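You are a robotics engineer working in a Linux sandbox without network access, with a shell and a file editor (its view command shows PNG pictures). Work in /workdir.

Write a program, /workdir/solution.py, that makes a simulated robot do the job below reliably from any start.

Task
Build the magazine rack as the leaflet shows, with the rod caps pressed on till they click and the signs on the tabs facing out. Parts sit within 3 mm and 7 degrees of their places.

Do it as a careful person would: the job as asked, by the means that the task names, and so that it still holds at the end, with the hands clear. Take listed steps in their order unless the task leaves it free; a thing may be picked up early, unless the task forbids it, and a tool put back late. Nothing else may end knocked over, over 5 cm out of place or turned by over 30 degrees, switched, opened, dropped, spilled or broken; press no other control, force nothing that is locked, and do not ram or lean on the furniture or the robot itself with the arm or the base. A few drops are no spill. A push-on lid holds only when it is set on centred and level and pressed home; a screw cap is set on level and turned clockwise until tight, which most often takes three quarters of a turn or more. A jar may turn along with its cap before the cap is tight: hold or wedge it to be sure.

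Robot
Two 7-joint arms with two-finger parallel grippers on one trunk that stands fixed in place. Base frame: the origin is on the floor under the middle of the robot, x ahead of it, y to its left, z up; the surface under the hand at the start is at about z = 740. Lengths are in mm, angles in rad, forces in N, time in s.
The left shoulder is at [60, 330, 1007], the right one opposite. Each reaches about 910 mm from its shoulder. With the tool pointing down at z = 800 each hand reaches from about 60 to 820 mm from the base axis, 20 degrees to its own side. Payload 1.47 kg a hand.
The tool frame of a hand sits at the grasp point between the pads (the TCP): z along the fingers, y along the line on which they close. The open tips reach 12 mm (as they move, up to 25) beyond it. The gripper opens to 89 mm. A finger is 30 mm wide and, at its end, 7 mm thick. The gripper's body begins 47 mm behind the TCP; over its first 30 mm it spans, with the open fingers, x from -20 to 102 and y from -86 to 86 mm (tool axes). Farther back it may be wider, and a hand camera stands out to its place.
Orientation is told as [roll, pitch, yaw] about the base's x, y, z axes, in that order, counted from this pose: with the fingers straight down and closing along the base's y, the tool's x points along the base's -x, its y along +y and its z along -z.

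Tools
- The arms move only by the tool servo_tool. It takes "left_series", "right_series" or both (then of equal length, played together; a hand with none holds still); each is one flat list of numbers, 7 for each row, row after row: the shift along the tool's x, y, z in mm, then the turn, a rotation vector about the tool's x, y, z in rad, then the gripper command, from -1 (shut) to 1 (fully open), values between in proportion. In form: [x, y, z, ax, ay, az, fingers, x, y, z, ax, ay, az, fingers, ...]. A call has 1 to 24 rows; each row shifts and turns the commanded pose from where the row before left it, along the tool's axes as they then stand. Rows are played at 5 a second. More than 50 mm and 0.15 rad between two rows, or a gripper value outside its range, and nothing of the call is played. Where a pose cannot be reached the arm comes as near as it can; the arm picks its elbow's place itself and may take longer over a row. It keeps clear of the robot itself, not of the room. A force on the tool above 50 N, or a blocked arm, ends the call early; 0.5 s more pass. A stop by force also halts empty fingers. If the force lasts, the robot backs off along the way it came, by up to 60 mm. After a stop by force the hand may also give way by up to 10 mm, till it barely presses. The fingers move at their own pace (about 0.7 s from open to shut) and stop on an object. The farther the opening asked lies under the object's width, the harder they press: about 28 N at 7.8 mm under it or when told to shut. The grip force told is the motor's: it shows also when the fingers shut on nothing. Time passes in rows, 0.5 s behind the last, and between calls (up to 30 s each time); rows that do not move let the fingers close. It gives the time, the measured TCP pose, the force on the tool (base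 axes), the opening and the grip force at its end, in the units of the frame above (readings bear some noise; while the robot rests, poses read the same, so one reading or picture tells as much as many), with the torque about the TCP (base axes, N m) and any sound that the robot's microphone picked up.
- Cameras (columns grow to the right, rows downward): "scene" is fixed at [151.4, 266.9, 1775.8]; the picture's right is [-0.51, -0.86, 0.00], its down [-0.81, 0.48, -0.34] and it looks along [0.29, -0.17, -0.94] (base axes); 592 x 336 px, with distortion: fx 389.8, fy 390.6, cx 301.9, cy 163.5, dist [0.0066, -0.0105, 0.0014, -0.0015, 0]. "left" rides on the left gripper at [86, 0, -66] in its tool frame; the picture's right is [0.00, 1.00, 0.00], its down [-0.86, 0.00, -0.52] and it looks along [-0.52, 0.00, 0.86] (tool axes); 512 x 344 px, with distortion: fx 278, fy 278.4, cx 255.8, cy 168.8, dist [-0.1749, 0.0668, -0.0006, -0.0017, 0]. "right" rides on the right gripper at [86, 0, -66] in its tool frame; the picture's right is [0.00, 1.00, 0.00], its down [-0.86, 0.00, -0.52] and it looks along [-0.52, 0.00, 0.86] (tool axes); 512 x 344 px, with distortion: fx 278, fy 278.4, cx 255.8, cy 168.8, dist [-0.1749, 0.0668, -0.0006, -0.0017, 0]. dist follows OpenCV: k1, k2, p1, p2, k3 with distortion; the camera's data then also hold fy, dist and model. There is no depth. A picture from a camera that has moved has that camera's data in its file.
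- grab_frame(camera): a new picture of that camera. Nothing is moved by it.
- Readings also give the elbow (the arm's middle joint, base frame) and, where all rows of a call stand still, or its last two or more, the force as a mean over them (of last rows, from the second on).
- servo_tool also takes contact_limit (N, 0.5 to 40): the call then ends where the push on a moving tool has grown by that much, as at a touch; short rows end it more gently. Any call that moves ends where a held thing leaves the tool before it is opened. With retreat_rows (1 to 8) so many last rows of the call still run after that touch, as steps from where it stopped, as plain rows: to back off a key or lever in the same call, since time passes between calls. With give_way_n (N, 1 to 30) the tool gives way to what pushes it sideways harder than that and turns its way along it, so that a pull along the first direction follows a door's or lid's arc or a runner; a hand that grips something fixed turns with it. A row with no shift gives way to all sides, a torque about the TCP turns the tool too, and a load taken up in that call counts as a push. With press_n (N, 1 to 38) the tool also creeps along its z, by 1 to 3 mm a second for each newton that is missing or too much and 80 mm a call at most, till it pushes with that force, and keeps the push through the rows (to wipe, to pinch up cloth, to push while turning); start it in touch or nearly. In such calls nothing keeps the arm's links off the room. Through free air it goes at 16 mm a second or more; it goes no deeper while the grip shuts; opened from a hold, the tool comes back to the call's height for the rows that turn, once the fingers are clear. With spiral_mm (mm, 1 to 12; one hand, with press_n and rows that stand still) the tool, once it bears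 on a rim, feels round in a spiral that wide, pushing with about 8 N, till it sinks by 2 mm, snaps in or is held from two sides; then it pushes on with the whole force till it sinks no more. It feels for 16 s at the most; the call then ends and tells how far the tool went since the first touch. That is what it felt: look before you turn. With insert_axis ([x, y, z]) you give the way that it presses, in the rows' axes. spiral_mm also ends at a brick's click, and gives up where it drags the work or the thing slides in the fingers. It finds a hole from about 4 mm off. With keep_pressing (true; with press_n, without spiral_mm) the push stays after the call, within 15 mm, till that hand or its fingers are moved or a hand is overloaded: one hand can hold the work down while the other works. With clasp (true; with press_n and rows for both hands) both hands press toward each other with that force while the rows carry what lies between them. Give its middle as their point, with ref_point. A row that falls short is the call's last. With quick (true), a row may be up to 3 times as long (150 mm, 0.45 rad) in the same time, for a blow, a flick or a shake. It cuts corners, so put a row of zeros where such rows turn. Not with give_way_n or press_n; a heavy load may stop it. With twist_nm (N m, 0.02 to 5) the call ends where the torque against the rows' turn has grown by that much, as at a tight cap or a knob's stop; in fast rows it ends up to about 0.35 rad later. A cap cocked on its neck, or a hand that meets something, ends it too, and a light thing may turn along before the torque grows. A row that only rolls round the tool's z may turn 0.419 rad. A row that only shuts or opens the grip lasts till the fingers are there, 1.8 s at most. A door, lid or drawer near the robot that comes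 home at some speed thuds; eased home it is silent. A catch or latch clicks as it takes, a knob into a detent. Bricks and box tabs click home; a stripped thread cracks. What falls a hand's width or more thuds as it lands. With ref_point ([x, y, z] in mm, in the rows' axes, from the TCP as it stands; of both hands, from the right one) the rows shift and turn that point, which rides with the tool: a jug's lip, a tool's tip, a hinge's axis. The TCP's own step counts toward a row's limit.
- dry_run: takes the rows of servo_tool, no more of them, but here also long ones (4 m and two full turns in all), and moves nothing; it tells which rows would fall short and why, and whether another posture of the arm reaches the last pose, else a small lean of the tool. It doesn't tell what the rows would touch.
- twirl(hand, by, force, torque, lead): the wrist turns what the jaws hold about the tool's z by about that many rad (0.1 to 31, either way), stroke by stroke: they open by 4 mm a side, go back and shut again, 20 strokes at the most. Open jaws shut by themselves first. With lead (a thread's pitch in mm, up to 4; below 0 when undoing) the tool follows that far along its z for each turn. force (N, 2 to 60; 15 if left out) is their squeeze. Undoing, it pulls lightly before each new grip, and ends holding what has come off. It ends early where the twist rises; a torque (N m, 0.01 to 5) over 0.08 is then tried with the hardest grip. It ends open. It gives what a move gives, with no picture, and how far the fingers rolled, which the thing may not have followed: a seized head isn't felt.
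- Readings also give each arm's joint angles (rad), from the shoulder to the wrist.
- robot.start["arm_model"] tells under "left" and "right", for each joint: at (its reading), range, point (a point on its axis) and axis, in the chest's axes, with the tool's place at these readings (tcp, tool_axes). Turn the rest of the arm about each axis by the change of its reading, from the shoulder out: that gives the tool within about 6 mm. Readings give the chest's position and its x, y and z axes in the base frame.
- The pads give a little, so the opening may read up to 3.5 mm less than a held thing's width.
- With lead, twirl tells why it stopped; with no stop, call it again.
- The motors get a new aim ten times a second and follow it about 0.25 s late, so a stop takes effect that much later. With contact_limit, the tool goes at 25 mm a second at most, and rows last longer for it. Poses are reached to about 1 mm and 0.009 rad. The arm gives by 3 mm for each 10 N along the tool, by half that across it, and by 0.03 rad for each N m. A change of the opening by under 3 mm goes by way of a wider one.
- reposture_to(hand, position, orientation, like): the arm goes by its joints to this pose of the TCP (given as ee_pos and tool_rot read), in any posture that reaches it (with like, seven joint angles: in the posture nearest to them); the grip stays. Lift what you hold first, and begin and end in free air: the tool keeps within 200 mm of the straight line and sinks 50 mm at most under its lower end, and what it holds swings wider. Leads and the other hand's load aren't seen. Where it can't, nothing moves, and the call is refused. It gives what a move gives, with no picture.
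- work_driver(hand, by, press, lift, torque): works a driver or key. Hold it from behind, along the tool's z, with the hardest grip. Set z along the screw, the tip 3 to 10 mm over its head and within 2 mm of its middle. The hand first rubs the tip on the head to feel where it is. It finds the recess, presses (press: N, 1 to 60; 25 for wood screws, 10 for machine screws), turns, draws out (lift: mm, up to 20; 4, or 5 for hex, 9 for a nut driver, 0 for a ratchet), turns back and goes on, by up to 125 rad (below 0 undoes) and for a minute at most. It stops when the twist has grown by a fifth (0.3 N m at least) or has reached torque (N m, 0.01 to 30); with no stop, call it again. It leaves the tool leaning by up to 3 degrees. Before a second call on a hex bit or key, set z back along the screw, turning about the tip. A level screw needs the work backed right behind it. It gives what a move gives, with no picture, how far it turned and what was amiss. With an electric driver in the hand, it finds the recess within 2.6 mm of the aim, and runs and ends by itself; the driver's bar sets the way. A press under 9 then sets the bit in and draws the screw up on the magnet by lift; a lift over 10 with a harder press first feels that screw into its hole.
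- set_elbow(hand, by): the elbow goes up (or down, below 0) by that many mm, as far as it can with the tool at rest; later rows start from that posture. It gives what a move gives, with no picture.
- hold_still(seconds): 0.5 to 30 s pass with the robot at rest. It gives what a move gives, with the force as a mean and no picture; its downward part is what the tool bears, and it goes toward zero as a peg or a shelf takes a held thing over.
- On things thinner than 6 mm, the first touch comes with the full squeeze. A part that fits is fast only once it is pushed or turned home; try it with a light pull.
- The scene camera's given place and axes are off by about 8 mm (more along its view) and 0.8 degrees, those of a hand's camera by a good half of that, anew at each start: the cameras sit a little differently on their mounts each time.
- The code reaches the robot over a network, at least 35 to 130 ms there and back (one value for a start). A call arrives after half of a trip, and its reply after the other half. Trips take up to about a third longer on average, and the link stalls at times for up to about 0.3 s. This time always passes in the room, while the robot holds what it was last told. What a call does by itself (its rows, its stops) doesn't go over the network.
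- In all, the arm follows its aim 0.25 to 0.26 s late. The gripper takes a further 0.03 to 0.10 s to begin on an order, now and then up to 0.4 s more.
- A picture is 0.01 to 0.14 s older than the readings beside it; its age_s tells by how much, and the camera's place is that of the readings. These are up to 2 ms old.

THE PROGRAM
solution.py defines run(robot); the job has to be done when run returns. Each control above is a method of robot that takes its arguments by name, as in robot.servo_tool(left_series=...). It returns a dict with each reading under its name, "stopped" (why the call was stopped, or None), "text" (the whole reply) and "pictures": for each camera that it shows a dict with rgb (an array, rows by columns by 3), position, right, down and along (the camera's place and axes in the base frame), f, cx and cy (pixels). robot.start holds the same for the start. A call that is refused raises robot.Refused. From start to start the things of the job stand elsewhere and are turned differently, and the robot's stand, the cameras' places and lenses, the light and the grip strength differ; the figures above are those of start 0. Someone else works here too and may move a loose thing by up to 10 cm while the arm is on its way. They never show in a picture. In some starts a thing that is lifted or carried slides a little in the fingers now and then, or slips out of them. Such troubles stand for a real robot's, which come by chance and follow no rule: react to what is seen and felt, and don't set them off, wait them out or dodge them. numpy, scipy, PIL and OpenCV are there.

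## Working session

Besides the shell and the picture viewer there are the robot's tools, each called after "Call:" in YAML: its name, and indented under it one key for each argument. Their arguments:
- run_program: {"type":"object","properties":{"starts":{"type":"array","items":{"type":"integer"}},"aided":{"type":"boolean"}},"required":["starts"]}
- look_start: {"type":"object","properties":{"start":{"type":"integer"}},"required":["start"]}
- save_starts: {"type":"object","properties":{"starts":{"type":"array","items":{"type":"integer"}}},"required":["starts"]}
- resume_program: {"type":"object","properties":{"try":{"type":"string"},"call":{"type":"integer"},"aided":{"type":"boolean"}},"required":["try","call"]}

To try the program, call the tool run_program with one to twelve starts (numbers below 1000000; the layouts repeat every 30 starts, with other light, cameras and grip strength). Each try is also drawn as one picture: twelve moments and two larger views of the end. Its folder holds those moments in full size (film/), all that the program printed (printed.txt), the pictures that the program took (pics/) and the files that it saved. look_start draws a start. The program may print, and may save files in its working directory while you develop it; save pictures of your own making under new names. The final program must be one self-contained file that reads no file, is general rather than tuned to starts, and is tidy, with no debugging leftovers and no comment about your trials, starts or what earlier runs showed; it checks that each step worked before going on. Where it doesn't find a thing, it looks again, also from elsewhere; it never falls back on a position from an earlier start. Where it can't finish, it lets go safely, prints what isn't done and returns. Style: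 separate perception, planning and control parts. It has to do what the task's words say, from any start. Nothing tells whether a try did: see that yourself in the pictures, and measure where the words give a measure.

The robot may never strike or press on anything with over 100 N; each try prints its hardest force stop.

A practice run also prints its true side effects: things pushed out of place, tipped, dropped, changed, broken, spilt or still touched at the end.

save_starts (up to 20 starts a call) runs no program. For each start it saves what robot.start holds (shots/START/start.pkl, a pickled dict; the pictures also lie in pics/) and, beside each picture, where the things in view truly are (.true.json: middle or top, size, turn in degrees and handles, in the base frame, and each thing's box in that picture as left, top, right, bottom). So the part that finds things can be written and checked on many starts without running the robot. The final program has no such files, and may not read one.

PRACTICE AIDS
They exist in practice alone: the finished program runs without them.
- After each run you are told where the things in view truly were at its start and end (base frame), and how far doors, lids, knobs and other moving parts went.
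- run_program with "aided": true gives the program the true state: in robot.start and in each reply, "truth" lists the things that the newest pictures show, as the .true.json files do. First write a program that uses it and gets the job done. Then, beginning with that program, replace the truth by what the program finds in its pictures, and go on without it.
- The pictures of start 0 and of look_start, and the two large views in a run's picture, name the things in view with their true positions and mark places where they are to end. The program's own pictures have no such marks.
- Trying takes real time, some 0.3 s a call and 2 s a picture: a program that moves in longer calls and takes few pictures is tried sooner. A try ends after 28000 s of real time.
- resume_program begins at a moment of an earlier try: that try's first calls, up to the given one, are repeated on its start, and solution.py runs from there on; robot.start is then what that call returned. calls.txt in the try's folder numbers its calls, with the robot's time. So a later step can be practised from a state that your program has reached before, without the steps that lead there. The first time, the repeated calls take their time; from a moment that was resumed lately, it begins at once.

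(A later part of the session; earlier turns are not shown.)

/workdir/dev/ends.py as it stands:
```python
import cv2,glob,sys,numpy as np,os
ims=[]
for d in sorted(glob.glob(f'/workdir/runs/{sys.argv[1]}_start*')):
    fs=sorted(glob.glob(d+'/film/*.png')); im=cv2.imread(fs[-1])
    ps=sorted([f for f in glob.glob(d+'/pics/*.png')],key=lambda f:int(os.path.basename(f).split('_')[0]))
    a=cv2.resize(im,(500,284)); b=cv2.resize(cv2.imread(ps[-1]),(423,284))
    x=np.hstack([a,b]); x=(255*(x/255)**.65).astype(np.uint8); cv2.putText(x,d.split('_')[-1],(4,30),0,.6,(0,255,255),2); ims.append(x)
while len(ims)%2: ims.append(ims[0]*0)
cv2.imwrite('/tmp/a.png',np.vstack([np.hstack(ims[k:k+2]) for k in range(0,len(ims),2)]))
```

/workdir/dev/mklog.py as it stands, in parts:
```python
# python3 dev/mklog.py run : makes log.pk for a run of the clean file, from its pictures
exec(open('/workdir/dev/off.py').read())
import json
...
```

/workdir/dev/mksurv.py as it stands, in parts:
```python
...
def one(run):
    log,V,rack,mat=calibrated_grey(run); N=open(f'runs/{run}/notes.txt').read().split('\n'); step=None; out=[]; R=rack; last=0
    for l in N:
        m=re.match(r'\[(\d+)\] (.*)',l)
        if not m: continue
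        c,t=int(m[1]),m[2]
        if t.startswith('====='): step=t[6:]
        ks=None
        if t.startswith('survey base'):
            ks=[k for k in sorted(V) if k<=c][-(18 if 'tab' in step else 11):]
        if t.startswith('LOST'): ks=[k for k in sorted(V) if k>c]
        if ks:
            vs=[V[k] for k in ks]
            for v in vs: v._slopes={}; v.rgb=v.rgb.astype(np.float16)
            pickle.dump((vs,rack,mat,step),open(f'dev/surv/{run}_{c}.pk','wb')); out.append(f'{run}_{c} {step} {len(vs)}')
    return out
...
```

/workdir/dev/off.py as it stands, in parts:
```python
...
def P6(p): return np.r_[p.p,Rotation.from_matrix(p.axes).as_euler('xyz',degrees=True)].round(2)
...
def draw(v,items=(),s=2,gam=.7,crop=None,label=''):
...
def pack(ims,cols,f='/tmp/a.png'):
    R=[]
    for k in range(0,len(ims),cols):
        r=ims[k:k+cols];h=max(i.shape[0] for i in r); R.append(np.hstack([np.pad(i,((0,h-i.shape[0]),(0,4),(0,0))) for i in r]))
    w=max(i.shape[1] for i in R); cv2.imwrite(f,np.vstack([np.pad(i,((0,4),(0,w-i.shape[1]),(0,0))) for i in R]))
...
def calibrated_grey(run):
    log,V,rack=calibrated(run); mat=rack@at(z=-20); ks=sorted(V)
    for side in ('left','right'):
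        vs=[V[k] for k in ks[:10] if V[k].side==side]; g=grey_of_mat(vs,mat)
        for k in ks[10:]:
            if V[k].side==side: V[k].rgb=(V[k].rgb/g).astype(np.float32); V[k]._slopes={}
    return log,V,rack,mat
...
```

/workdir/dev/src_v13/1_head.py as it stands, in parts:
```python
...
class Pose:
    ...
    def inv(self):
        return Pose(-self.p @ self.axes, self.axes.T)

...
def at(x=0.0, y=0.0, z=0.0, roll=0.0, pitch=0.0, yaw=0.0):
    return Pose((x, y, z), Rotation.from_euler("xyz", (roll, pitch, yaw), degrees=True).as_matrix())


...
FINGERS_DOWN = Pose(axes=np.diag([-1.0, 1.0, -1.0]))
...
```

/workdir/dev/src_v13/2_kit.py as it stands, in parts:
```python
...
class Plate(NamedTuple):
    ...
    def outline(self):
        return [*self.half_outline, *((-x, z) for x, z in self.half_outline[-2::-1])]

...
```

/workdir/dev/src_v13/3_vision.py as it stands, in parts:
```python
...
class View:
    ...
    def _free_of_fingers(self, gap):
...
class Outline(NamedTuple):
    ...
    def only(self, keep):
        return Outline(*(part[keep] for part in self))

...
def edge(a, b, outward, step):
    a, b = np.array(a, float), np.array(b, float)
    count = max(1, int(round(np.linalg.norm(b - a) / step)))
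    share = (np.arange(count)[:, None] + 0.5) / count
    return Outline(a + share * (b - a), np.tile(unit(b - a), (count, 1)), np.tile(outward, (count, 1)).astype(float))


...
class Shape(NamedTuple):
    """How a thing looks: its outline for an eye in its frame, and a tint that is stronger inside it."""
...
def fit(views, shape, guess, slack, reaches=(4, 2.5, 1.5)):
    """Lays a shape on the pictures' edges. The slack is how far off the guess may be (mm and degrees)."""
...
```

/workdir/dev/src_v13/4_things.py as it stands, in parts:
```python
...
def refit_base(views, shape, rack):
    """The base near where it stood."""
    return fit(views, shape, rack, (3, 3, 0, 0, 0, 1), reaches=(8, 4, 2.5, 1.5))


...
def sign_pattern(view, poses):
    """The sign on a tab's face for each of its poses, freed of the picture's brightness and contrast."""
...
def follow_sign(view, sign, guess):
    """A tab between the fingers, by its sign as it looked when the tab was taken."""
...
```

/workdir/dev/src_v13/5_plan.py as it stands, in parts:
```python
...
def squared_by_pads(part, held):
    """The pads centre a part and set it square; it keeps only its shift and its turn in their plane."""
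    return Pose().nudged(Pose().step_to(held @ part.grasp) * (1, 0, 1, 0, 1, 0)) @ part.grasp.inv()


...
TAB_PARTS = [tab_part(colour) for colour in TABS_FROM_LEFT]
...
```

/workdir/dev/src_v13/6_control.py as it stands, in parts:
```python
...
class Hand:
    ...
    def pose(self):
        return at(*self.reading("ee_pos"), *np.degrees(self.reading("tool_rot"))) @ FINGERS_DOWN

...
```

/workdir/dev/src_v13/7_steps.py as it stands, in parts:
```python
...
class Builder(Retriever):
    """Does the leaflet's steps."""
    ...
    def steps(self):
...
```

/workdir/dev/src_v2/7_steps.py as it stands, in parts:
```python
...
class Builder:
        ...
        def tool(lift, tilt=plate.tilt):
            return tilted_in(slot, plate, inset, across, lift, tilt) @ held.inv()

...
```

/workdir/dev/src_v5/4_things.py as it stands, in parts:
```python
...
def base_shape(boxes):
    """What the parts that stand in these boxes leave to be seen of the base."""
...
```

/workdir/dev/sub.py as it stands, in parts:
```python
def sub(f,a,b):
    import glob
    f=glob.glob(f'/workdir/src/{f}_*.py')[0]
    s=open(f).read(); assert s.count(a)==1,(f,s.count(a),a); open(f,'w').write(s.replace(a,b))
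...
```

View /tmp/a.png

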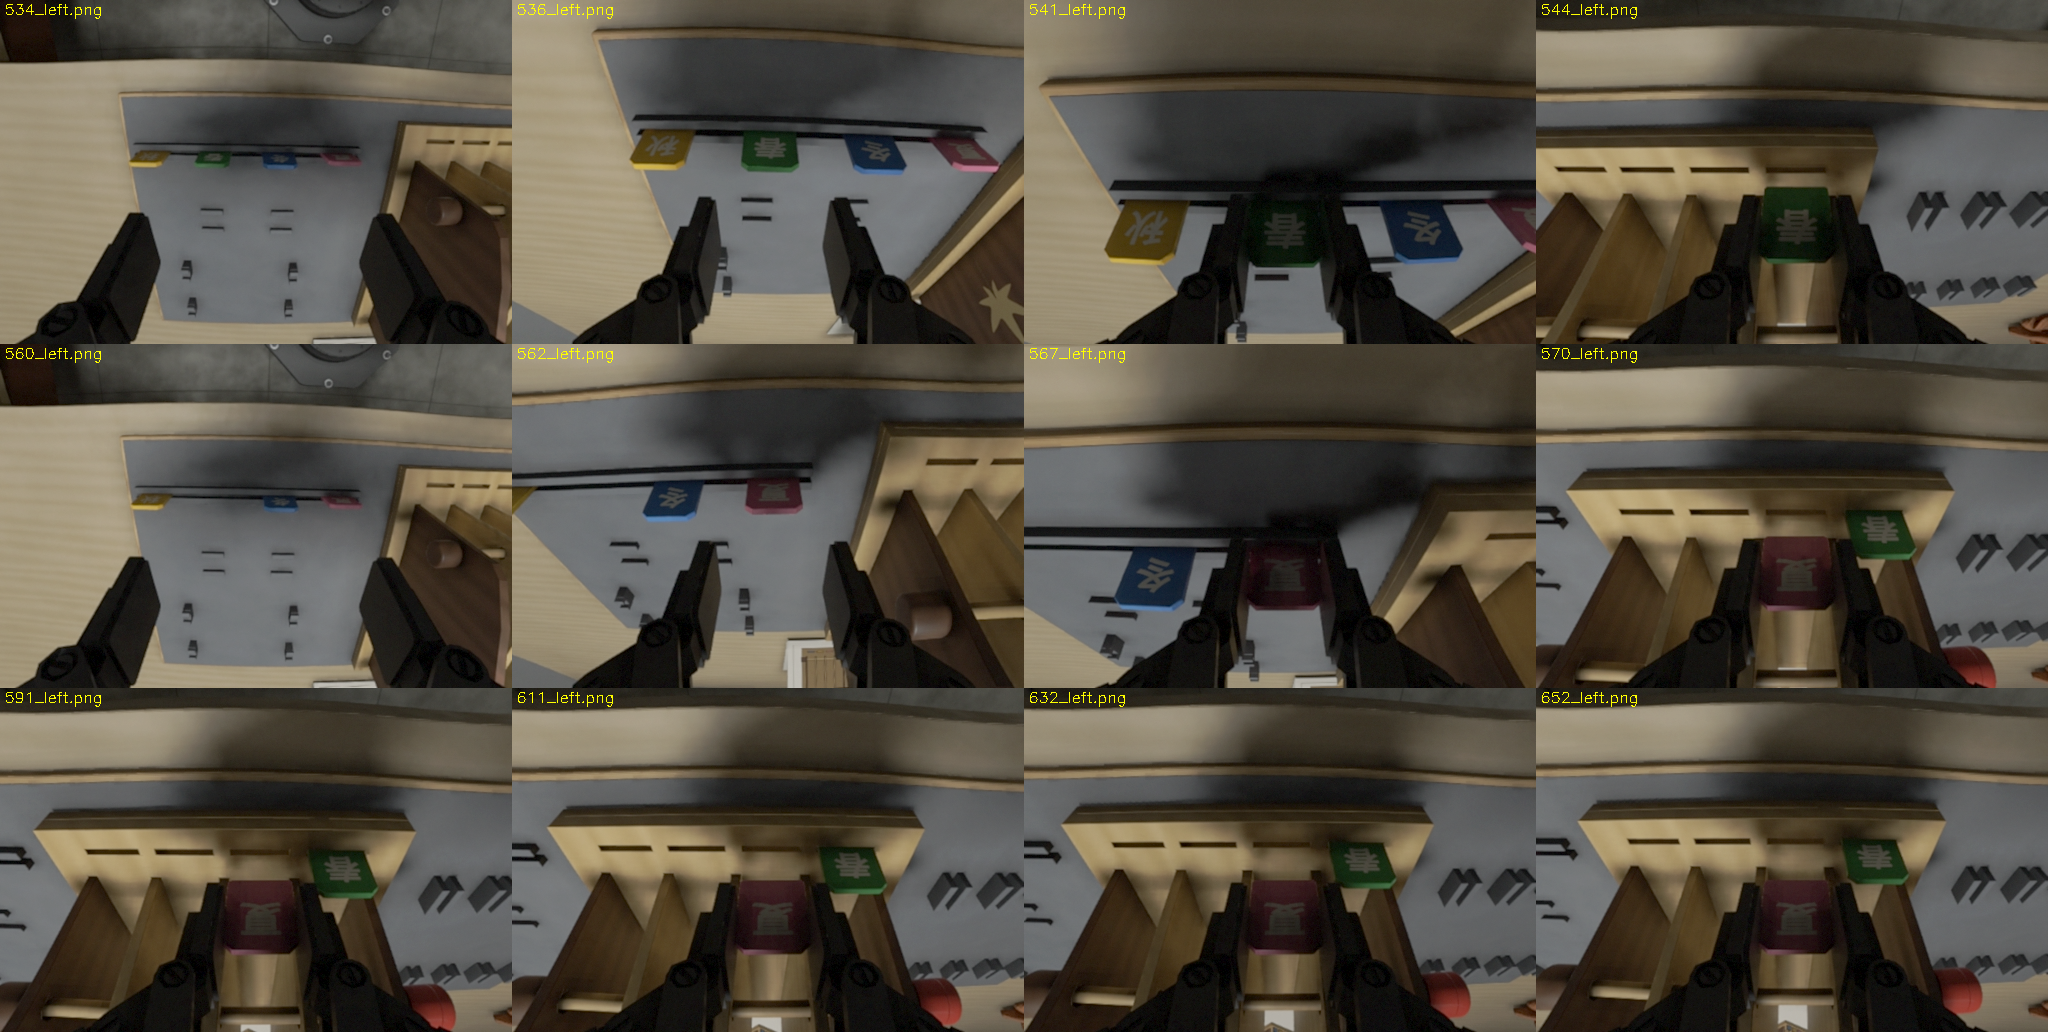

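```bash
cd /workdir && grep -n -A12 "^def next_try" src/5_plan.py; grep -n -A10 "^def tilted_in" src/5_plan.py; grep -n -A14 "^def refit_base" src/4_things.py;  grep -n -A30 "^def sign_pattern" src/4_things.py | head -60; grep -n -A14 "^def squared_by_pads" src/*.py; cat > /tmp/c1.py <<'E'
exec(open('/workdir/dev/off.py').read())
note=lambda *a:0
log,V,rack,mat=calibrated_grey('066_start64')
print('rack0',P6(rack))
b=Builder.__new__(Builder); S=b.steps(); names=[s.name for s in S]
R=rack@at(1,2,0,yaw=1)
for k in (470,473,475,484,492,507,509,517,537,557,577,597):
    b.built=[(s.part,s.place) for s in S[:names.index('pink tab' if k>500 else 'green tab')] if s.part]
    v=V[k]; v.free=v._free_of_fingers(32 if k in(492,517,537,557,577,597) else 89)
    f=refit_base([v],b.base_shape(),R)
    print(k,P6(rack.inv()@f.pose),round(f.quality,2),'tool in rack',P6(f.pose.inv()@v.tool@FINGERS_DOWN))
E
python3 -W ignore /tmp/c1.py
```

```text
200:def next_try(misses):
201-    """Where across a slot to try, given the places at which the plate stood on the rim."""
202-    spots = span(5, 0.1)
203-    belief = (1 + (spots / 0.8) ** 2) ** -1.5
204-    for miss in misses:
205-        belief *= 1 - 0.8 * np.exp(-0.5 * ((spots - miss) / 0.55) ** 2)
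206-    return spots[ndimage.gaussian_filter1d(belief, 6).argmax()]
207-
208-
209-def route(start, end):
210-    """The corners of a way in the rack's frame: up, across and down. Right of the rack it may stay lower."""
211-    def raised(pose, height=None):
212-        return pose.shifted(UP * max(0.0, (height or (OVER_ALL if pose.p[1] > CLEAR_OF_RACK else 110)) - pose.p[2]))
194:def tilted_in(slot, plate, inset, across, lift, tilt):
195-    """A plate with one lower corner dipped into its slot, when the lift is 0; it tilts about the slot's rim."""
196-    rim = np.array([-plate.length / 2, 0, DIP])
197-    return slot @ at(rim[0] + inset, across, lift, pitch=-tilt) @ Pose(-rim)
198-
199-
200-def next_try(misses):
201-    """Where across a slot to try, given the places at which the plate stood on the rim."""
202-    spots = span(5, 0.1)
203-    belief = (1 + (spots / 0.8) ** 2) ** -1.5
204-    for miss in misses:
83:def refit_base(views, shape, rack):
84-    """The base near where it stood."""
85-    return fit(views, shape, rack, (3, 3, 0, 0, 0, 1), reaches=(8, 4, 2.5, 1.5))
86-
87-
88-def refind_base(views, shape, rack):
89-    """The base where it stood or, if it fits clearly better there, anywhere around."""
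90-    near = refit_base(views, shape, rack)
91-    poses = [rack @ at(yaw=yaw) for yaw in span(15, 1.5)]
92-    candidates = distinct(search(views, shape, poses, grid(span(110, 2.5), span(110, 2.5))), (10, 10, 9), 8)
93-    far = max((refit_base(views, shape, rough.pose) for rough in candidates), key=lambda found: found.quality)
94-    return far if far.quality > near.quality + 0.1 else near
95-
96-
97-def calibrate(views, rack):
280:def sign_pattern(view, poses):
281-    """The sign on a tab's face for each of its poses, freed of the picture's brightness and contrast."""
282-    xs, zs = span(10.5, 0.7), SIGN_Z + span(11.2, 0.7)
283-    face = grid(xs, [TAB.thickness / 2], zs)
284-    pixels = view.project(np.array([pose @ face for pose in poses]))
285-    pattern = np.log(view.sample(view.rgb @ LUMA, pixels) + 10).reshape(len(poses), len(xs), len(zs))
286-    pattern = ndimage.gaussian_filter(pattern, (0, 0.7, 0.7)) - ndimage.gaussian_filter(pattern, (0, 2, 2))
287-    return unit(pattern.reshape(len(poses), -1))
288-
289-
290-def follow_sign(view, sign, guess):
291-    """A tab between the fingers, by its sign as it looked when the tab was taken."""
292-    def moved(x, y, z, roll):
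293-        return guess @ at(x, y, z + SIGN_Z, roll=roll) @ at(z=-SIGN_Z)
294-
295-    def patterns(trials):
296-        return sign_pattern(view, [moved(*trial) for trial in trials])
297-
298-    trials = np.insert(grid(span(4, 0.8), np.arange(-14, 4, 0.7), span(12, 4)), 0, 0, axis=1)
299-    best = trials[np.argmax(patterns(trials) @ sign)]
300-    reluctance = np.diag([1e-2, 2e-3, 4e-4, 2e-3])
301-    for _ in range(12):
302-        slopes = (patterns(best + 0.25 * np.eye(4)) - patterns(best - 0.25 * np.eye(4))) / 0.5
303-        best = best + np.linalg.solve(slopes @ slopes.T + reluctance,
304-                                      slopes @ (sign - patterns([best])[0]) - reluctance @ best)
305-    return Found(moved(*best), patterns([best])[0] @ sign)
306-
307-
308-def find_along(views, shape, place, reach):
309-    """A part of the rack that may have shifted across the boards."""
310-    rough = next(search(views, shape, [place], grid([0], span(reach, 0.5))))
src/5_plan.py:130:def squared_by_pads(part, held):
src/5_plan.py-131-    """The pads centre a part and set it square; it keeps only its shift and its turn in their plane."""
src/5_plan.py-132-    return Pose().nudged(Pose().step_to(held @ part.grasp) * (1, 0, 1, 0, 1, 0)) @ part.grasp.inv()
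src/5_plan.py-133-
src/5_plan.py-134-
src/5_plan.py-135-DIVIDER_PART = board_part(DIVIDER, len(DIVIDER_SLOTS), BRIGHT)
src/5_plan.py-136-END_BOARD_PART = board_part(END_BOARD, len(END_BOARD_SLOTS), None)
src/5_plan.py-137-ROD_PART = rod_part()
src/5_plan.py-138-CAP_PART = cap_part()
src/5_plan.py-139-TAB_PARTS = [tab_part(colour) for colour in TABS_FROM_LEFT]
src/5_plan.py-140-KIT = [DIVIDER_PART, END_BOARD_PART, ROD_PART, CAP_PART, *TAB_PARTS]
src/5_plan.py-141-HEAD_END = body_shape([round_vertices(ROD_HEAD)], 2, None, lambda x, y, z: y < -5)
src/5_plan.py-142-CAP_END = body_shape([round_vertices(CAP_BODY)], 2, CAP_PART.colour.tint, lambda x, y, z: y > 8)
src/5_plan.py-143-
src/5_plan.py-144-# (target on the rack, distance, yaw, dip)
rack0 [465.76   9.81 768.62   0.01   0.02  -0.05]
470 [ 0.21  2.   -0.    0.   -0.    0.71] 0.84 tool in rack [  13.78 -117.36  262.34    0.28   16.13   90.22]
473 [ 1.04  1.62 -0.   -0.    0.    0.73] 0.79 tool in rack [  -9.25  115.73  303.31    0.23   26.13 -179.89]
475 [ 1.01  2.32 -0.    0.   -0.    0.78] 0.86 tool in rack [  -9.3  -114.55  302.24   -0.03   26.38 -179.97]
484 [ 1.    2.12  0.   -0.    0.    0.9 ] 0.2 tool in rack [-120.93 -290.72   77.8     0.05  -12.73    0.53]
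492 [ 1.11  0.76  0.    0.   -0.    0.72] 0.86 tool in rack [-141.88   62.9    58.4     0.4   -13.1     0.11]
507 [0.93 1.26 0.   0.   0.   0.81] 0.97 tool in rack [-138.76 -249.21  171.35   -0.1     7.14    0.07]
509 [ 1.41  1.07  0.   -0.    0.    0.69] 0.73 tool in rack [-124.91 -168.21   78.78    0.01  -14.57   -2.55]
517 [ 1.23  1.05  0.    0.   -0.    0.82] 0.8 tool in rack [-140.03   21.02   58.1     0.15  -12.98   -0.14]
537 [ 0.96  1.21 -0.    0.   -0.    0.86] 0.81 tool in rack [-140.01   21.15   61.38    0.14  -12.92   -0.05]
557 [ 1.04  1.22 -0.    0.   -0.    0.83] 0.81 tool in rack [-140.9    21.33   64.39    0.28  -13.44    0.21]
577 [ 0.93  1.26 -0.    0.   -0.    0.83] 0.81 tool in rack [-140.38   22.05   67.26    0.26  -13.43   -0.08]
597 [ 1.26  1.31 -0.    0.   -0.    0.83] 0.82 tool in rack [-140.25   21.69   69.89   -0.14  -13.5    -0.3 ]
```

```bash
cd /workdir && grep -n -A16 "^def tab_part" src/5_plan.py; sed -n '/^def find_coloured/,/^def sign_pattern/p' src/4_things.py; cat > /tmp/c2.py <<'E'
exec(open('/workdir/dev/off.py').read())
nn=note; note=lambda *a:0
log,V,rack,mat=calibrated_grey('066_start64')
ims=[]
for part,k0,k1,k2,k3,y in ((TAB_PARTS[0],482,484,489,492,-291),(TAB_PARTS[1],507,509,514,517,-165)):
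    V[k1].free=V[k1]._free_of_fingers(48)
    f=part.finder([V[k0]],mat,part); print(part.name,[(P6(mat.inv()@p),round(q,2)) for p,q in f])
    p,q=fit([V[k1]],part.at_rest,f[0].pose,(1.5,1.5,.3,0,0,1)); print(' close',P6(mat.inv()@p),q)
    true=mat@at(-110,y,0,yaw=90)
    p2,q2=fit([V[k1]],part.at_rest,true,(1.5,1.5,.3,0,0,1)); print(' from true',P6(mat.inv()@p2),q2)
    held=squared_by_pads(part,V[k2].tool.inv()@p); print(' held',P6(held@part.grasp),'tool',P6(mat.inv()@V[k2].tool@FINGERS_DOWN))
    sign=sign_pattern(V[k2],[V[k2].tool@held])[0]
    g=follow_sign(V[k3],sign,V[k3].tool@held); print(' follow',P6((V[k3].tool@held).inv()@g.pose),g.quality)
    for k in (k2,k3): V[k].free=V[k]._free_of_fingers(34)
    ims+=[draw(V[k1],[(part.whole,p)],s=5,crop=20,gam=.55),draw(V[k2],[(part.whole,V[k2].tool@held)],s=4,crop=20,gam=.5),draw(V[k3],[(part.whole,g.pose)],s=4,crop=20,gam=.5)]
pack(ims,3)
E
python3 -W ignore /tmp/c2.py
```

```text
117:def tab_part(name):
118-    colour = COLOURS[name]
119-    body = [plate_vertices(TAB)]
120-    lookouts = [[viewpoint((-105, -250, 0), 270, 0, 66)], [viewpoint((-90, -240, 0), 340, -25, 68)]]
121-    return Part(f"{name} tab", 1, plate_core(TAB), find_coloured, lookouts,
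122-                at_rest=body_shape(body, 2, colour.tint, lambda x, y, z: z > 12), carried=None,
123-                whole=body_shape(body, 2, colour.tint),
124-                grasp=pinch((0, 6, TAB.height), -90, 13, TAB.length, 22), width=TAB.length, opening=48,
125-                middle=24 * UP, attitudes=plate_attitudes, reversal=at(z=TAB.height, pitch=180),
126-                plate=TAB, colour=colour, height=24, yaw=90,
127-                lanes=(TAB_LANE,), spots=grid(span(110, 10), span(80, 10) - 265))
128-
129-
130-def squared_by_pads(part, held):
131-    """The pads centre a part and set it square; it keeps only its shift and its turn in their plane."""
132-    return Pose().nudged(Pose().step_to(held @ part.grasp) * (1, 0, 1, 0, 1, 0)) @ part.grasp.inv()
133-
def find_coloured(views, mat, part):
    """Small parts of one colour that lie or stand on the project board, right of the base."""
    level = mat @ at(z=part.height)
    spots = [Found(level @ Pose(spot), 1) for view in views for spot in colour_spots(view, part.colour, level)
             if -550 < spot[1] < -BASE_SIZE[1] / 2 - 15 and abs(spot[0]) < 220]
    candidates = []
    for spot, _ in distinct(spots, (8, 8, 9), 6):
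        poses = [spot @ at(yaw=part.yaw + turn) @ Pose(-part.middle) for turn in span(10, 10)]
        candidates.append(next(search(views, part.at_rest, poses, grid(span(12, 1), span(12, 1)))))
    return best_fits(views, part.at_rest, distinct(candidates, (10, 10, 9), 4), (2, 2, 0.5, 0.5, 0, 4))


def find_carried(view, part, guess):
    """A part between the fingers, where it may have slid and turned."""
    pads = part.grasp @ at(z=tip_reach(part.width) - 8)
    poses = [guess @ pads @ at(pitch=turn) @ pads.inv() for turn in part.turns]
    rough = next(search([view], part.carried, poses, part.slides))
    fits = (fit([view], part.carried, pose, part.play, reaches=(6, 4, 2.5, 1.5)) for pose in (guess, rough.pose))
    unmoved, moved = fits
    note('   carried', P6(guess.inv() @ unmoved.pose), round(unmoved.quality, 2), P6(guess.inv() @ moved.pose), round(moved.quality, 2))
    return moved if moved.quality > unmoved.quality + 0.05 else unmoved


def sign_pattern(view, poses):
green tab [(array([-109.13, -291.96,   -0.21,    0.06,   -0.  ,   91.47]), np.float64(1.0))]
 close [-108.87 -291.68   -0.39    0.06    0.     89.78] 0.9565217391304348
 from true [-109.01 -291.69   -0.19    0.     -0.     89.57] 0.9565217391304348
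 held [-0.81 -0.    0.8   0.    0.26  0.  ] tool [-116.43 -291.58   42.93    0.17  -13.2    -0.11]
 follow [-0.04  0.53 -1.89  0.65  0.    0.  ] 0.9570137
pink tab [(array([-112.88, -170.  ,    0.03,   -1.45,   -0.02,   88.1 ]), np.float64(0.73))]
 close [-112.18 -168.25   -0.11   -1.45    0.02   89.67] 0.9565217391304348
 from true [-112.93 -168.22   -0.28   -0.     -0.     90.04] 0.9130434782608695
 held [ 0.32 -0.    0.82  0.    0.02  0.  ] tool [-119.78 -168.51   43.31    0.21  -14.47   -0.55]
 follow [ 0.   -0.26 -0.11 -0.22  0.   -0.  ] 0.89107573
```

View /tmp/a.png

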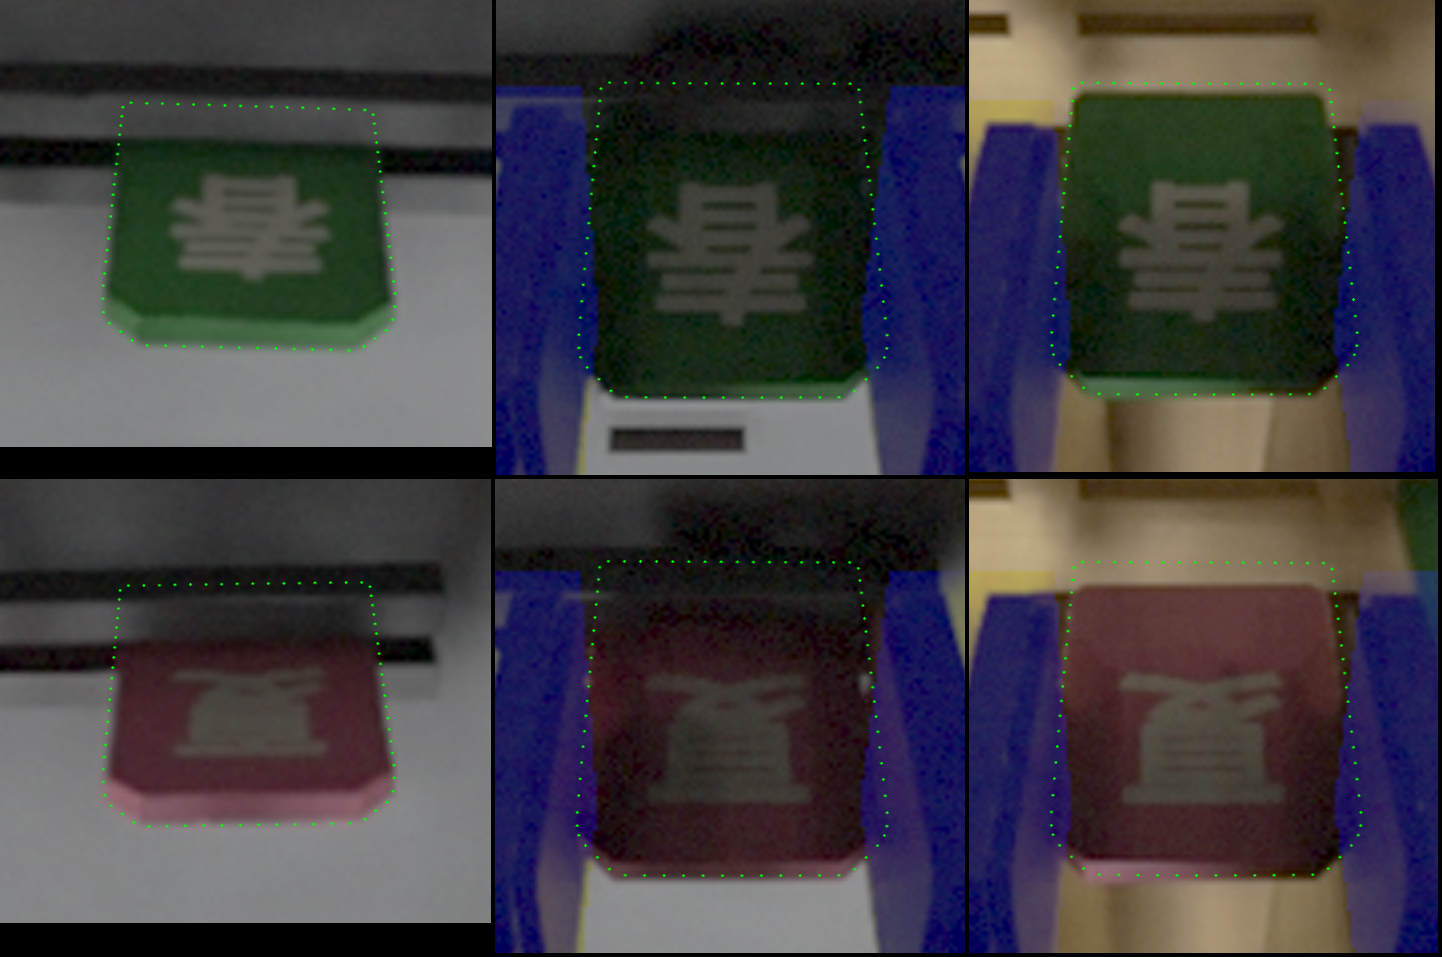

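```bash
cd /workdir && grep -n -A10 "^def body_shape" src/*.py; sed -n '/^def fit(/,/^$/p' src/3_vision.py; cat > /tmp/e.py <<'E'
exec(open('dev/sub.py').read())
sub('4_','''def find_along(views''','''def find_foot(view, tab, guess):
    """A tab between the fingers, by its lower and upper edge. It may have been taken as it leaned in the rail."""
    def rims(eye):
        whole = tab.whole.outline(eye)
        return whole.only(np.abs(whole.along[:, 0]) > 0.9)

    return fit([view], Shape(rims, tab.whole.tint), guess, (0, 4, 0, 8, 0, 0), reaches=(12, 6, 2.5, 1.5))


def find_along(views''')
E
python3 /tmp/e.py; cat > /tmp/c3.py <<'E'
exec(open('/workdir/dev/off.py').read())
import re
from multiprocessing import Pool
note=lambda *a:0
def one(run):
    log,V,rack,mat=calibrated_grey(run); out=[]; ims=[]
    ks=sorted(V)
    if run=='066_start64': cases=[(TAB_PARTS[0],484,489,[492]),(TAB_PARTS[1],509,514,[517,537,557,577,597])]; pecks={}
    else:
        N=open(f'runs/{run}/notes.txt').read().split('\n'); cases=[]; pecks={}; part=None
        for l in N:
            m=re.match(r'\[(\d+)\] (.*)',l)
            if not m: continue
            c,t=int(m[1]),m[2]
            if t.startswith('====='): part=next((p for p in TAB_PARTS if p.name==t[6:]),None)
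            if part and t.startswith('close'): i=ks.index(c); cases.append((part,c,ks[i+1],[ks[i+2]])); last=ks[i+2]
            if part and t.startswith('peck'): pecks.setdefault(last,[]).append(t.split()[1])
    for part,k1,k2,k3s in cases:
        if run=='066_start64': V[k1].free=V[k1]._free_of_fingers(48)
        f=part.finder([V[ks[ks.index(k1)-1]]],mat,part)
        if not f: continue
        p,q=fit([V[k1]],part.at_rest,f[0].pose,(1.5,1.5,.3,0,0,1)); held=squared_by_pads(part,V[k2].tool.inv()@p); sign=sign_pattern(V[k2],[V[k2].tool@held])[0]
        for k in k3s:
            v=V[k]; v.free=v._free_of_fingers(32); g=follow_sign(v,sign,v.tool@held); h=find_foot(v,part,g.pose); d=P6(g.pose.inv()@h.pose)
            out.append(f'{part.name[0]} dy{d[1]:.1f} r{d[3]:.0f} q{h.quality:.1f} {pecks.get(k,"")}'.replace("'",""))
            if run=='066_start64': ims.append(draw(v,[(part.whole,h.pose)],s=3,crop=15,gam=.5))
    if ims: pack(ims,6)
    return run+': '+' | '.join(out)
for o in Pool(2).map(one,['066_start64']+[os.path.basename(d) for d in sorted(glob.glob('runs/036_*'))][:11],1): print(o)
E
timeout 170 python3 -W ignore /tmp/c3.py
```

```text
src/4_things.py:180:def body_shape(bodies, step, tint=None, shown=None):
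src/4_things.py-181-    """A thing made of convex bodies; `shown` picks the points of its outline that nothing covers."""
src/4_things.py-182-    def outline(eye):
src/4_things.py-183-        whole = joined([silhouette(vertices, eye, step) for vertices in bodies])
src/4_things.py-184-        return whole.only(shown(*whole.points.T)) if shown else whole
src/4_things.py-185-    return Shape(outline, tint)
src/4_things.py-186-
src/4_things.py-187-
src/4_things.py-188-def top_edge_shape(plate, tint):
src/4_things.py-189-    """The narrow upper face of a standing board, which shows even among other boards."""
src/4_things.py-190-    top = plate.outline[2:-2]
def fit(views, shape, guess, slack, reaches=(4, 2.5, 1.5)):
    """Lays a shape on the pictures' edges. The slack is how far off the guess may be (mm and degrees)."""
    slack = np.r_[slack[:3], np.radians(slack[3:]), 0.2] + 1e-4
    values = np.zeros(7)
    for reach in reaches:
        pose = guess.nudged(values)
        outlines = [shape.outline(pose.inv() @ view.pose.p) for view in views]
        edges = [nearby_edges(view, outline.placed(pose), shape.tint, reach) for view, outline in zip(views, outlines)]

Traceback (most recent call last):
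  File "/tmp/e.py", line 2, in <module>
    sub('4_','''def find_along(views''','''def find_foot(view, tab, guess):
    ~~~^^^^^^^^^^^^^^^^^^^^^^^^^^^^^^^^^^^^^^^^^^^^^^^^^^^^^^^^^^^^^^^^^^^^
        """A tab between the fingers, by its lower and upper edge. It may have been taken as it leaned in the rail."""
        ^^^^^^^^^^^^^^^^^^^^^^^^^^^^^^^^^^^^^^^^^^^^^^^^^^^^^^^^^^^^^^^^^^^^^^^^^^^^^^^^^^^^^^^^^^^^^^^^^^^^^^^^^^^^^^
    ...<6 lines>...
    
    
    def find_along(views''')
    ^^^^^^^^^^^^^^^^^^^^^^^^
  File "<string>", line 3, in sub
IndexError: list index out of range
multiprocessing.pool.RemoteTraceback: 
"""
Traceback (most recent call last):
  File "/tmp/c3.py", line 24, in one
    v=V[k]; v.free=v._free_of_fingers(32); g=follow_sign(v,sign,v.tool@held); h=find_foot(v,part,g.pose); d=P6(g.pose.inv()@h.pose)
                                                                                ^^^^^^^^^
NameError: name 'find_foot' is not defined. Did you mean: 'find_rods'?
"""

The above exception was the direct cause of the following exception:

Traceback (most recent call last):
  File "/tmp/c3.py", line 29, in <module>
    for o in Pool(2).map(one,['066_start64']+[os.path.basename(d) for d in sorted(glob.glob('runs/036_*'))][:11],1): print(o)
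             ~~~~~~~~~~~^^^^^^^^^^^^^^^^^^^^^^^^^^^^^^^^^^^^^^^^^^^^^^^^^^^^^^^^^^^^^^^^^^^^^^^^^^^^^^^^^^^^^^^^^^^
NameError: name 'find_foot' is not defined
```

View /tmp/a.png

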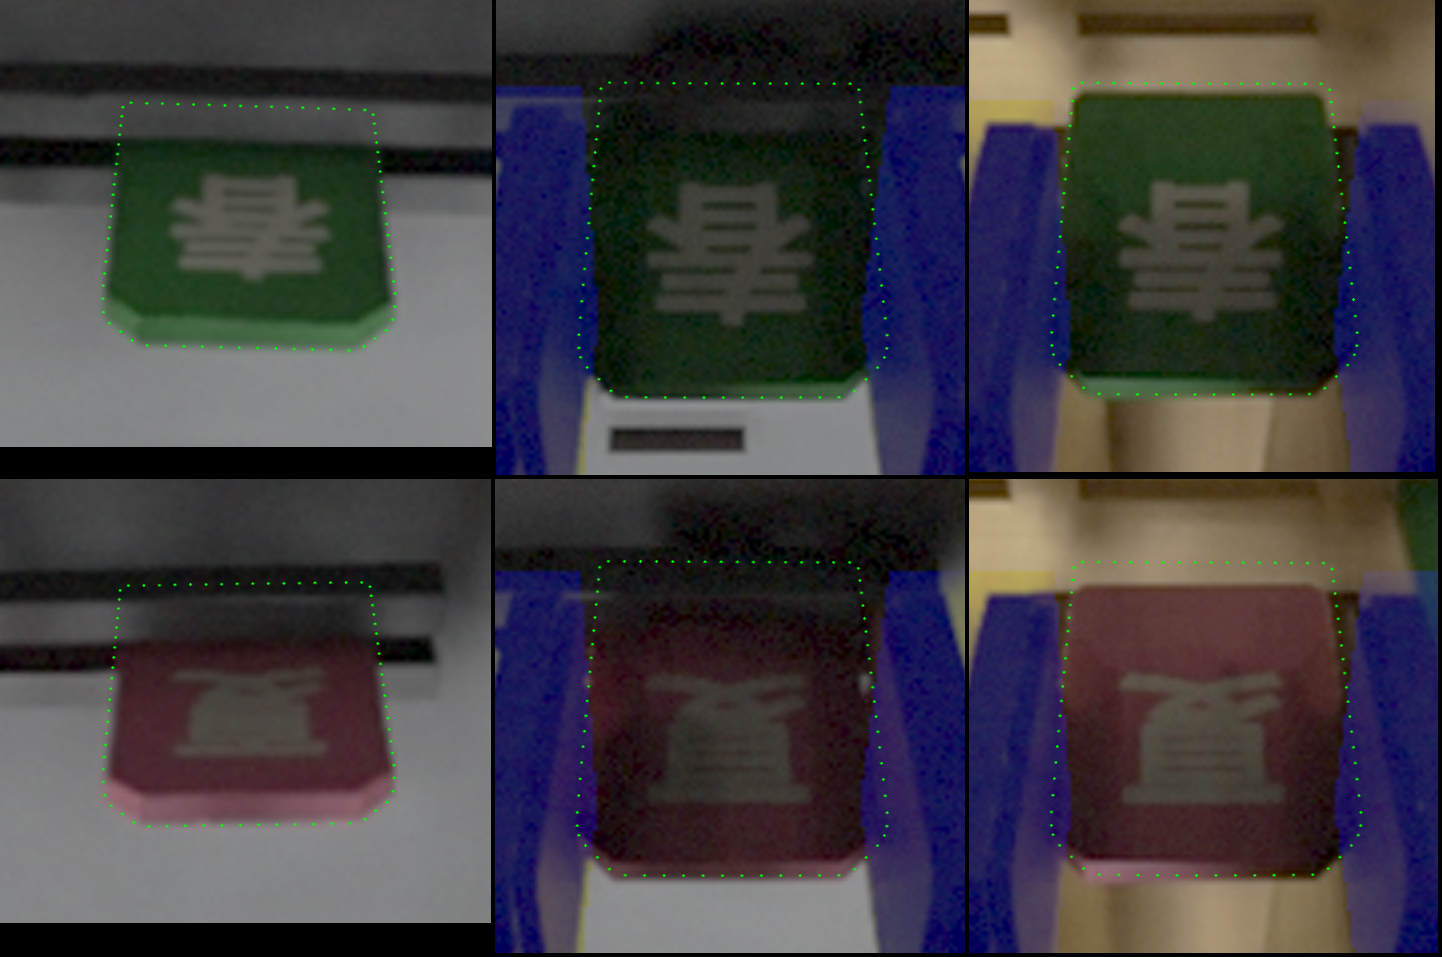

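```bash
cd /workdir && sed -i "s/sub('4_',/sub('4',/" /tmp/e.py && python3 /tmp/e.py && timeout 170 python3 -W ignore /tmp/c3.py
```

```text
066_start64: g dy-1.7 r-1 q0.4  | p dy-4.5 r-4 q0.6  | p dy-4.6 r-5 q0.7  | p dy-4.5 r-4 q0.7  | p dy-4.2 r-4 q0.7  | p dy-4.3 r-4 q0.8 
036_start32: g dy-1.8 r-1 q0.4 [0.0] | p dy-1.4 r-2 q0.4 [0.0] | y dy0.0 r-0 q0.0 [0.0] | b dy-1.2 r-2 q1.0 [0.0, -0.2]
036_start33: g dy-0.9 r-1 q0.8 [0.0] | p dy-1.5 r-2 q0.6 [0.0] | y dy-0.0 r0 q0.1 [0.0] | b dy-0.6 r-1 q1.0 [0.0]
036_start34: g dy-1.4 r-1 q0.5 [0.0, -0.4, 0.0, 1.0] | p dy-1.5 r-2 q0.5 [0.0] | y dy-0.3 r1 q0.1 [0.0, -0.4] | b dy-1.4 r-2 q0.9 [0.0, 0.4, -0.2, -1.2, 1.2, -1.6, 0.6]
036_start35: g dy-1.4 r-2 q0.6 [0.0, -0.4] | p dy-1.5 r-1 q0.4 [0.0] | y dy1.2 r-1 q0.0 [0.0, -0.3, -0.4] | b dy-0.9 r-1 q1.0 [0.0]
036_start36: g dy-1.2 r1 q0.3 [0.0] | p dy-0.7 r-0 q0.8 [0.0] | y dy0.0 r0 q0.0 [0.0, -0.3, 0.8] | b dy-1.5 r-2 q0.9 [0.0, 0.1, 0.3]
036_start37: g dy-1.2 r-2 q0.7 [0.0, -0.1] | p dy-1.9 r-2 q0.7 [0.0, -0.4] | y dy4.6 r13 q0.1 [0.0, -0.2] | b dy-1.0 r-2 q1.0 [0.0]
036_start38: g dy-1.5 r-1 q0.7 [0.0] | p dy-1.2 r-1 q0.3 [0.0, -0.1] | y dy3.2 r8 q0.1 [0.0, 0.2] | b dy-1.3 r-2 q1.0 [0.0]
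036_start39: g dy-2.0 r-2 q0.8 [0.0, 0.2] | p dy-1.3 r-1 q0.4 [0.0] | y dy12.8 r3 q0.0 [0.0, -0.3] | b dy-1.1 r-2 q0.9 [0.0, 0.1, 0.4, 0.2, -0.2]
036_start40: g dy-1.4 r1 q0.6 [0.0, -0.2, 0.0, 0.1] | p dy-1.5 r-1 q0.6 [0.0] | y dy0.0 r0 q0.0 [0.0] | b dy-1.5 r-1 q1.0 [0.0]
036_start41: 
036_start42: g dy-1.8 r-1 q0.6 [0.0, -0.4, 0.2, -0.4, 1.3] | p dy-1.2 r-1 q0.8 [0.0, 0.2] | y dy0.0 r0 q0.1 [0.0] | b dy-1.0 r-1 q1.0 [0.0, -0.3]
```

View /tmp/a.png

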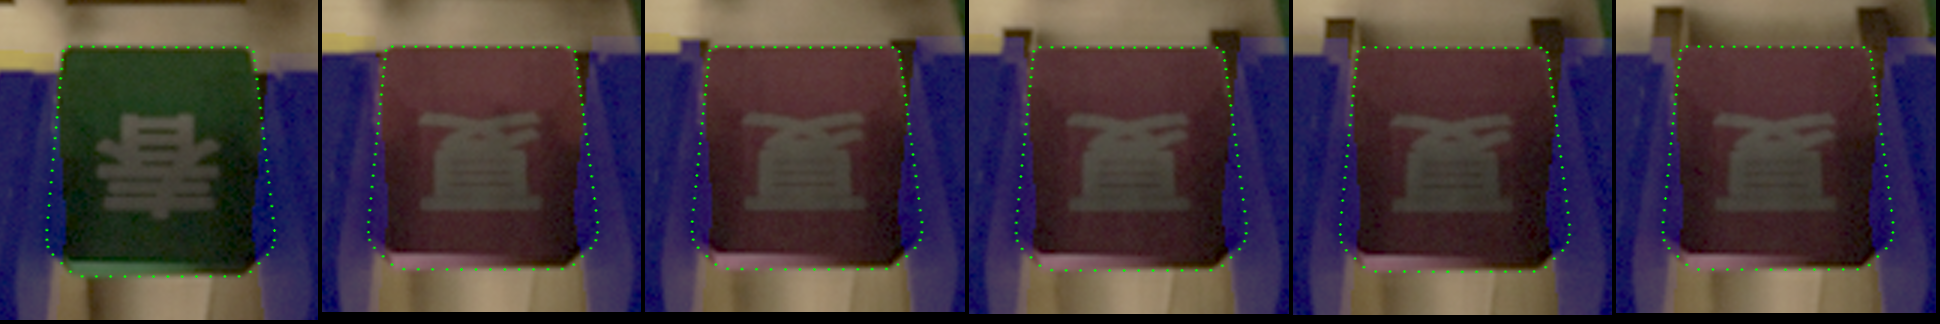

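```bash
cd /workdir && cmp solution.py dev/solution_066.py && echo same && wc -l solution.py && python3 -c "import ast;ast.parse(open('solution.py').read());print('ok')" && python3 dev/ends.py 066; ls -la /tmp/a.png
```

```text
same
2727 solution.py
ok
-rw-r--r-- 1 agent agent 3909190 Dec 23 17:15 /tmp/a.png
```

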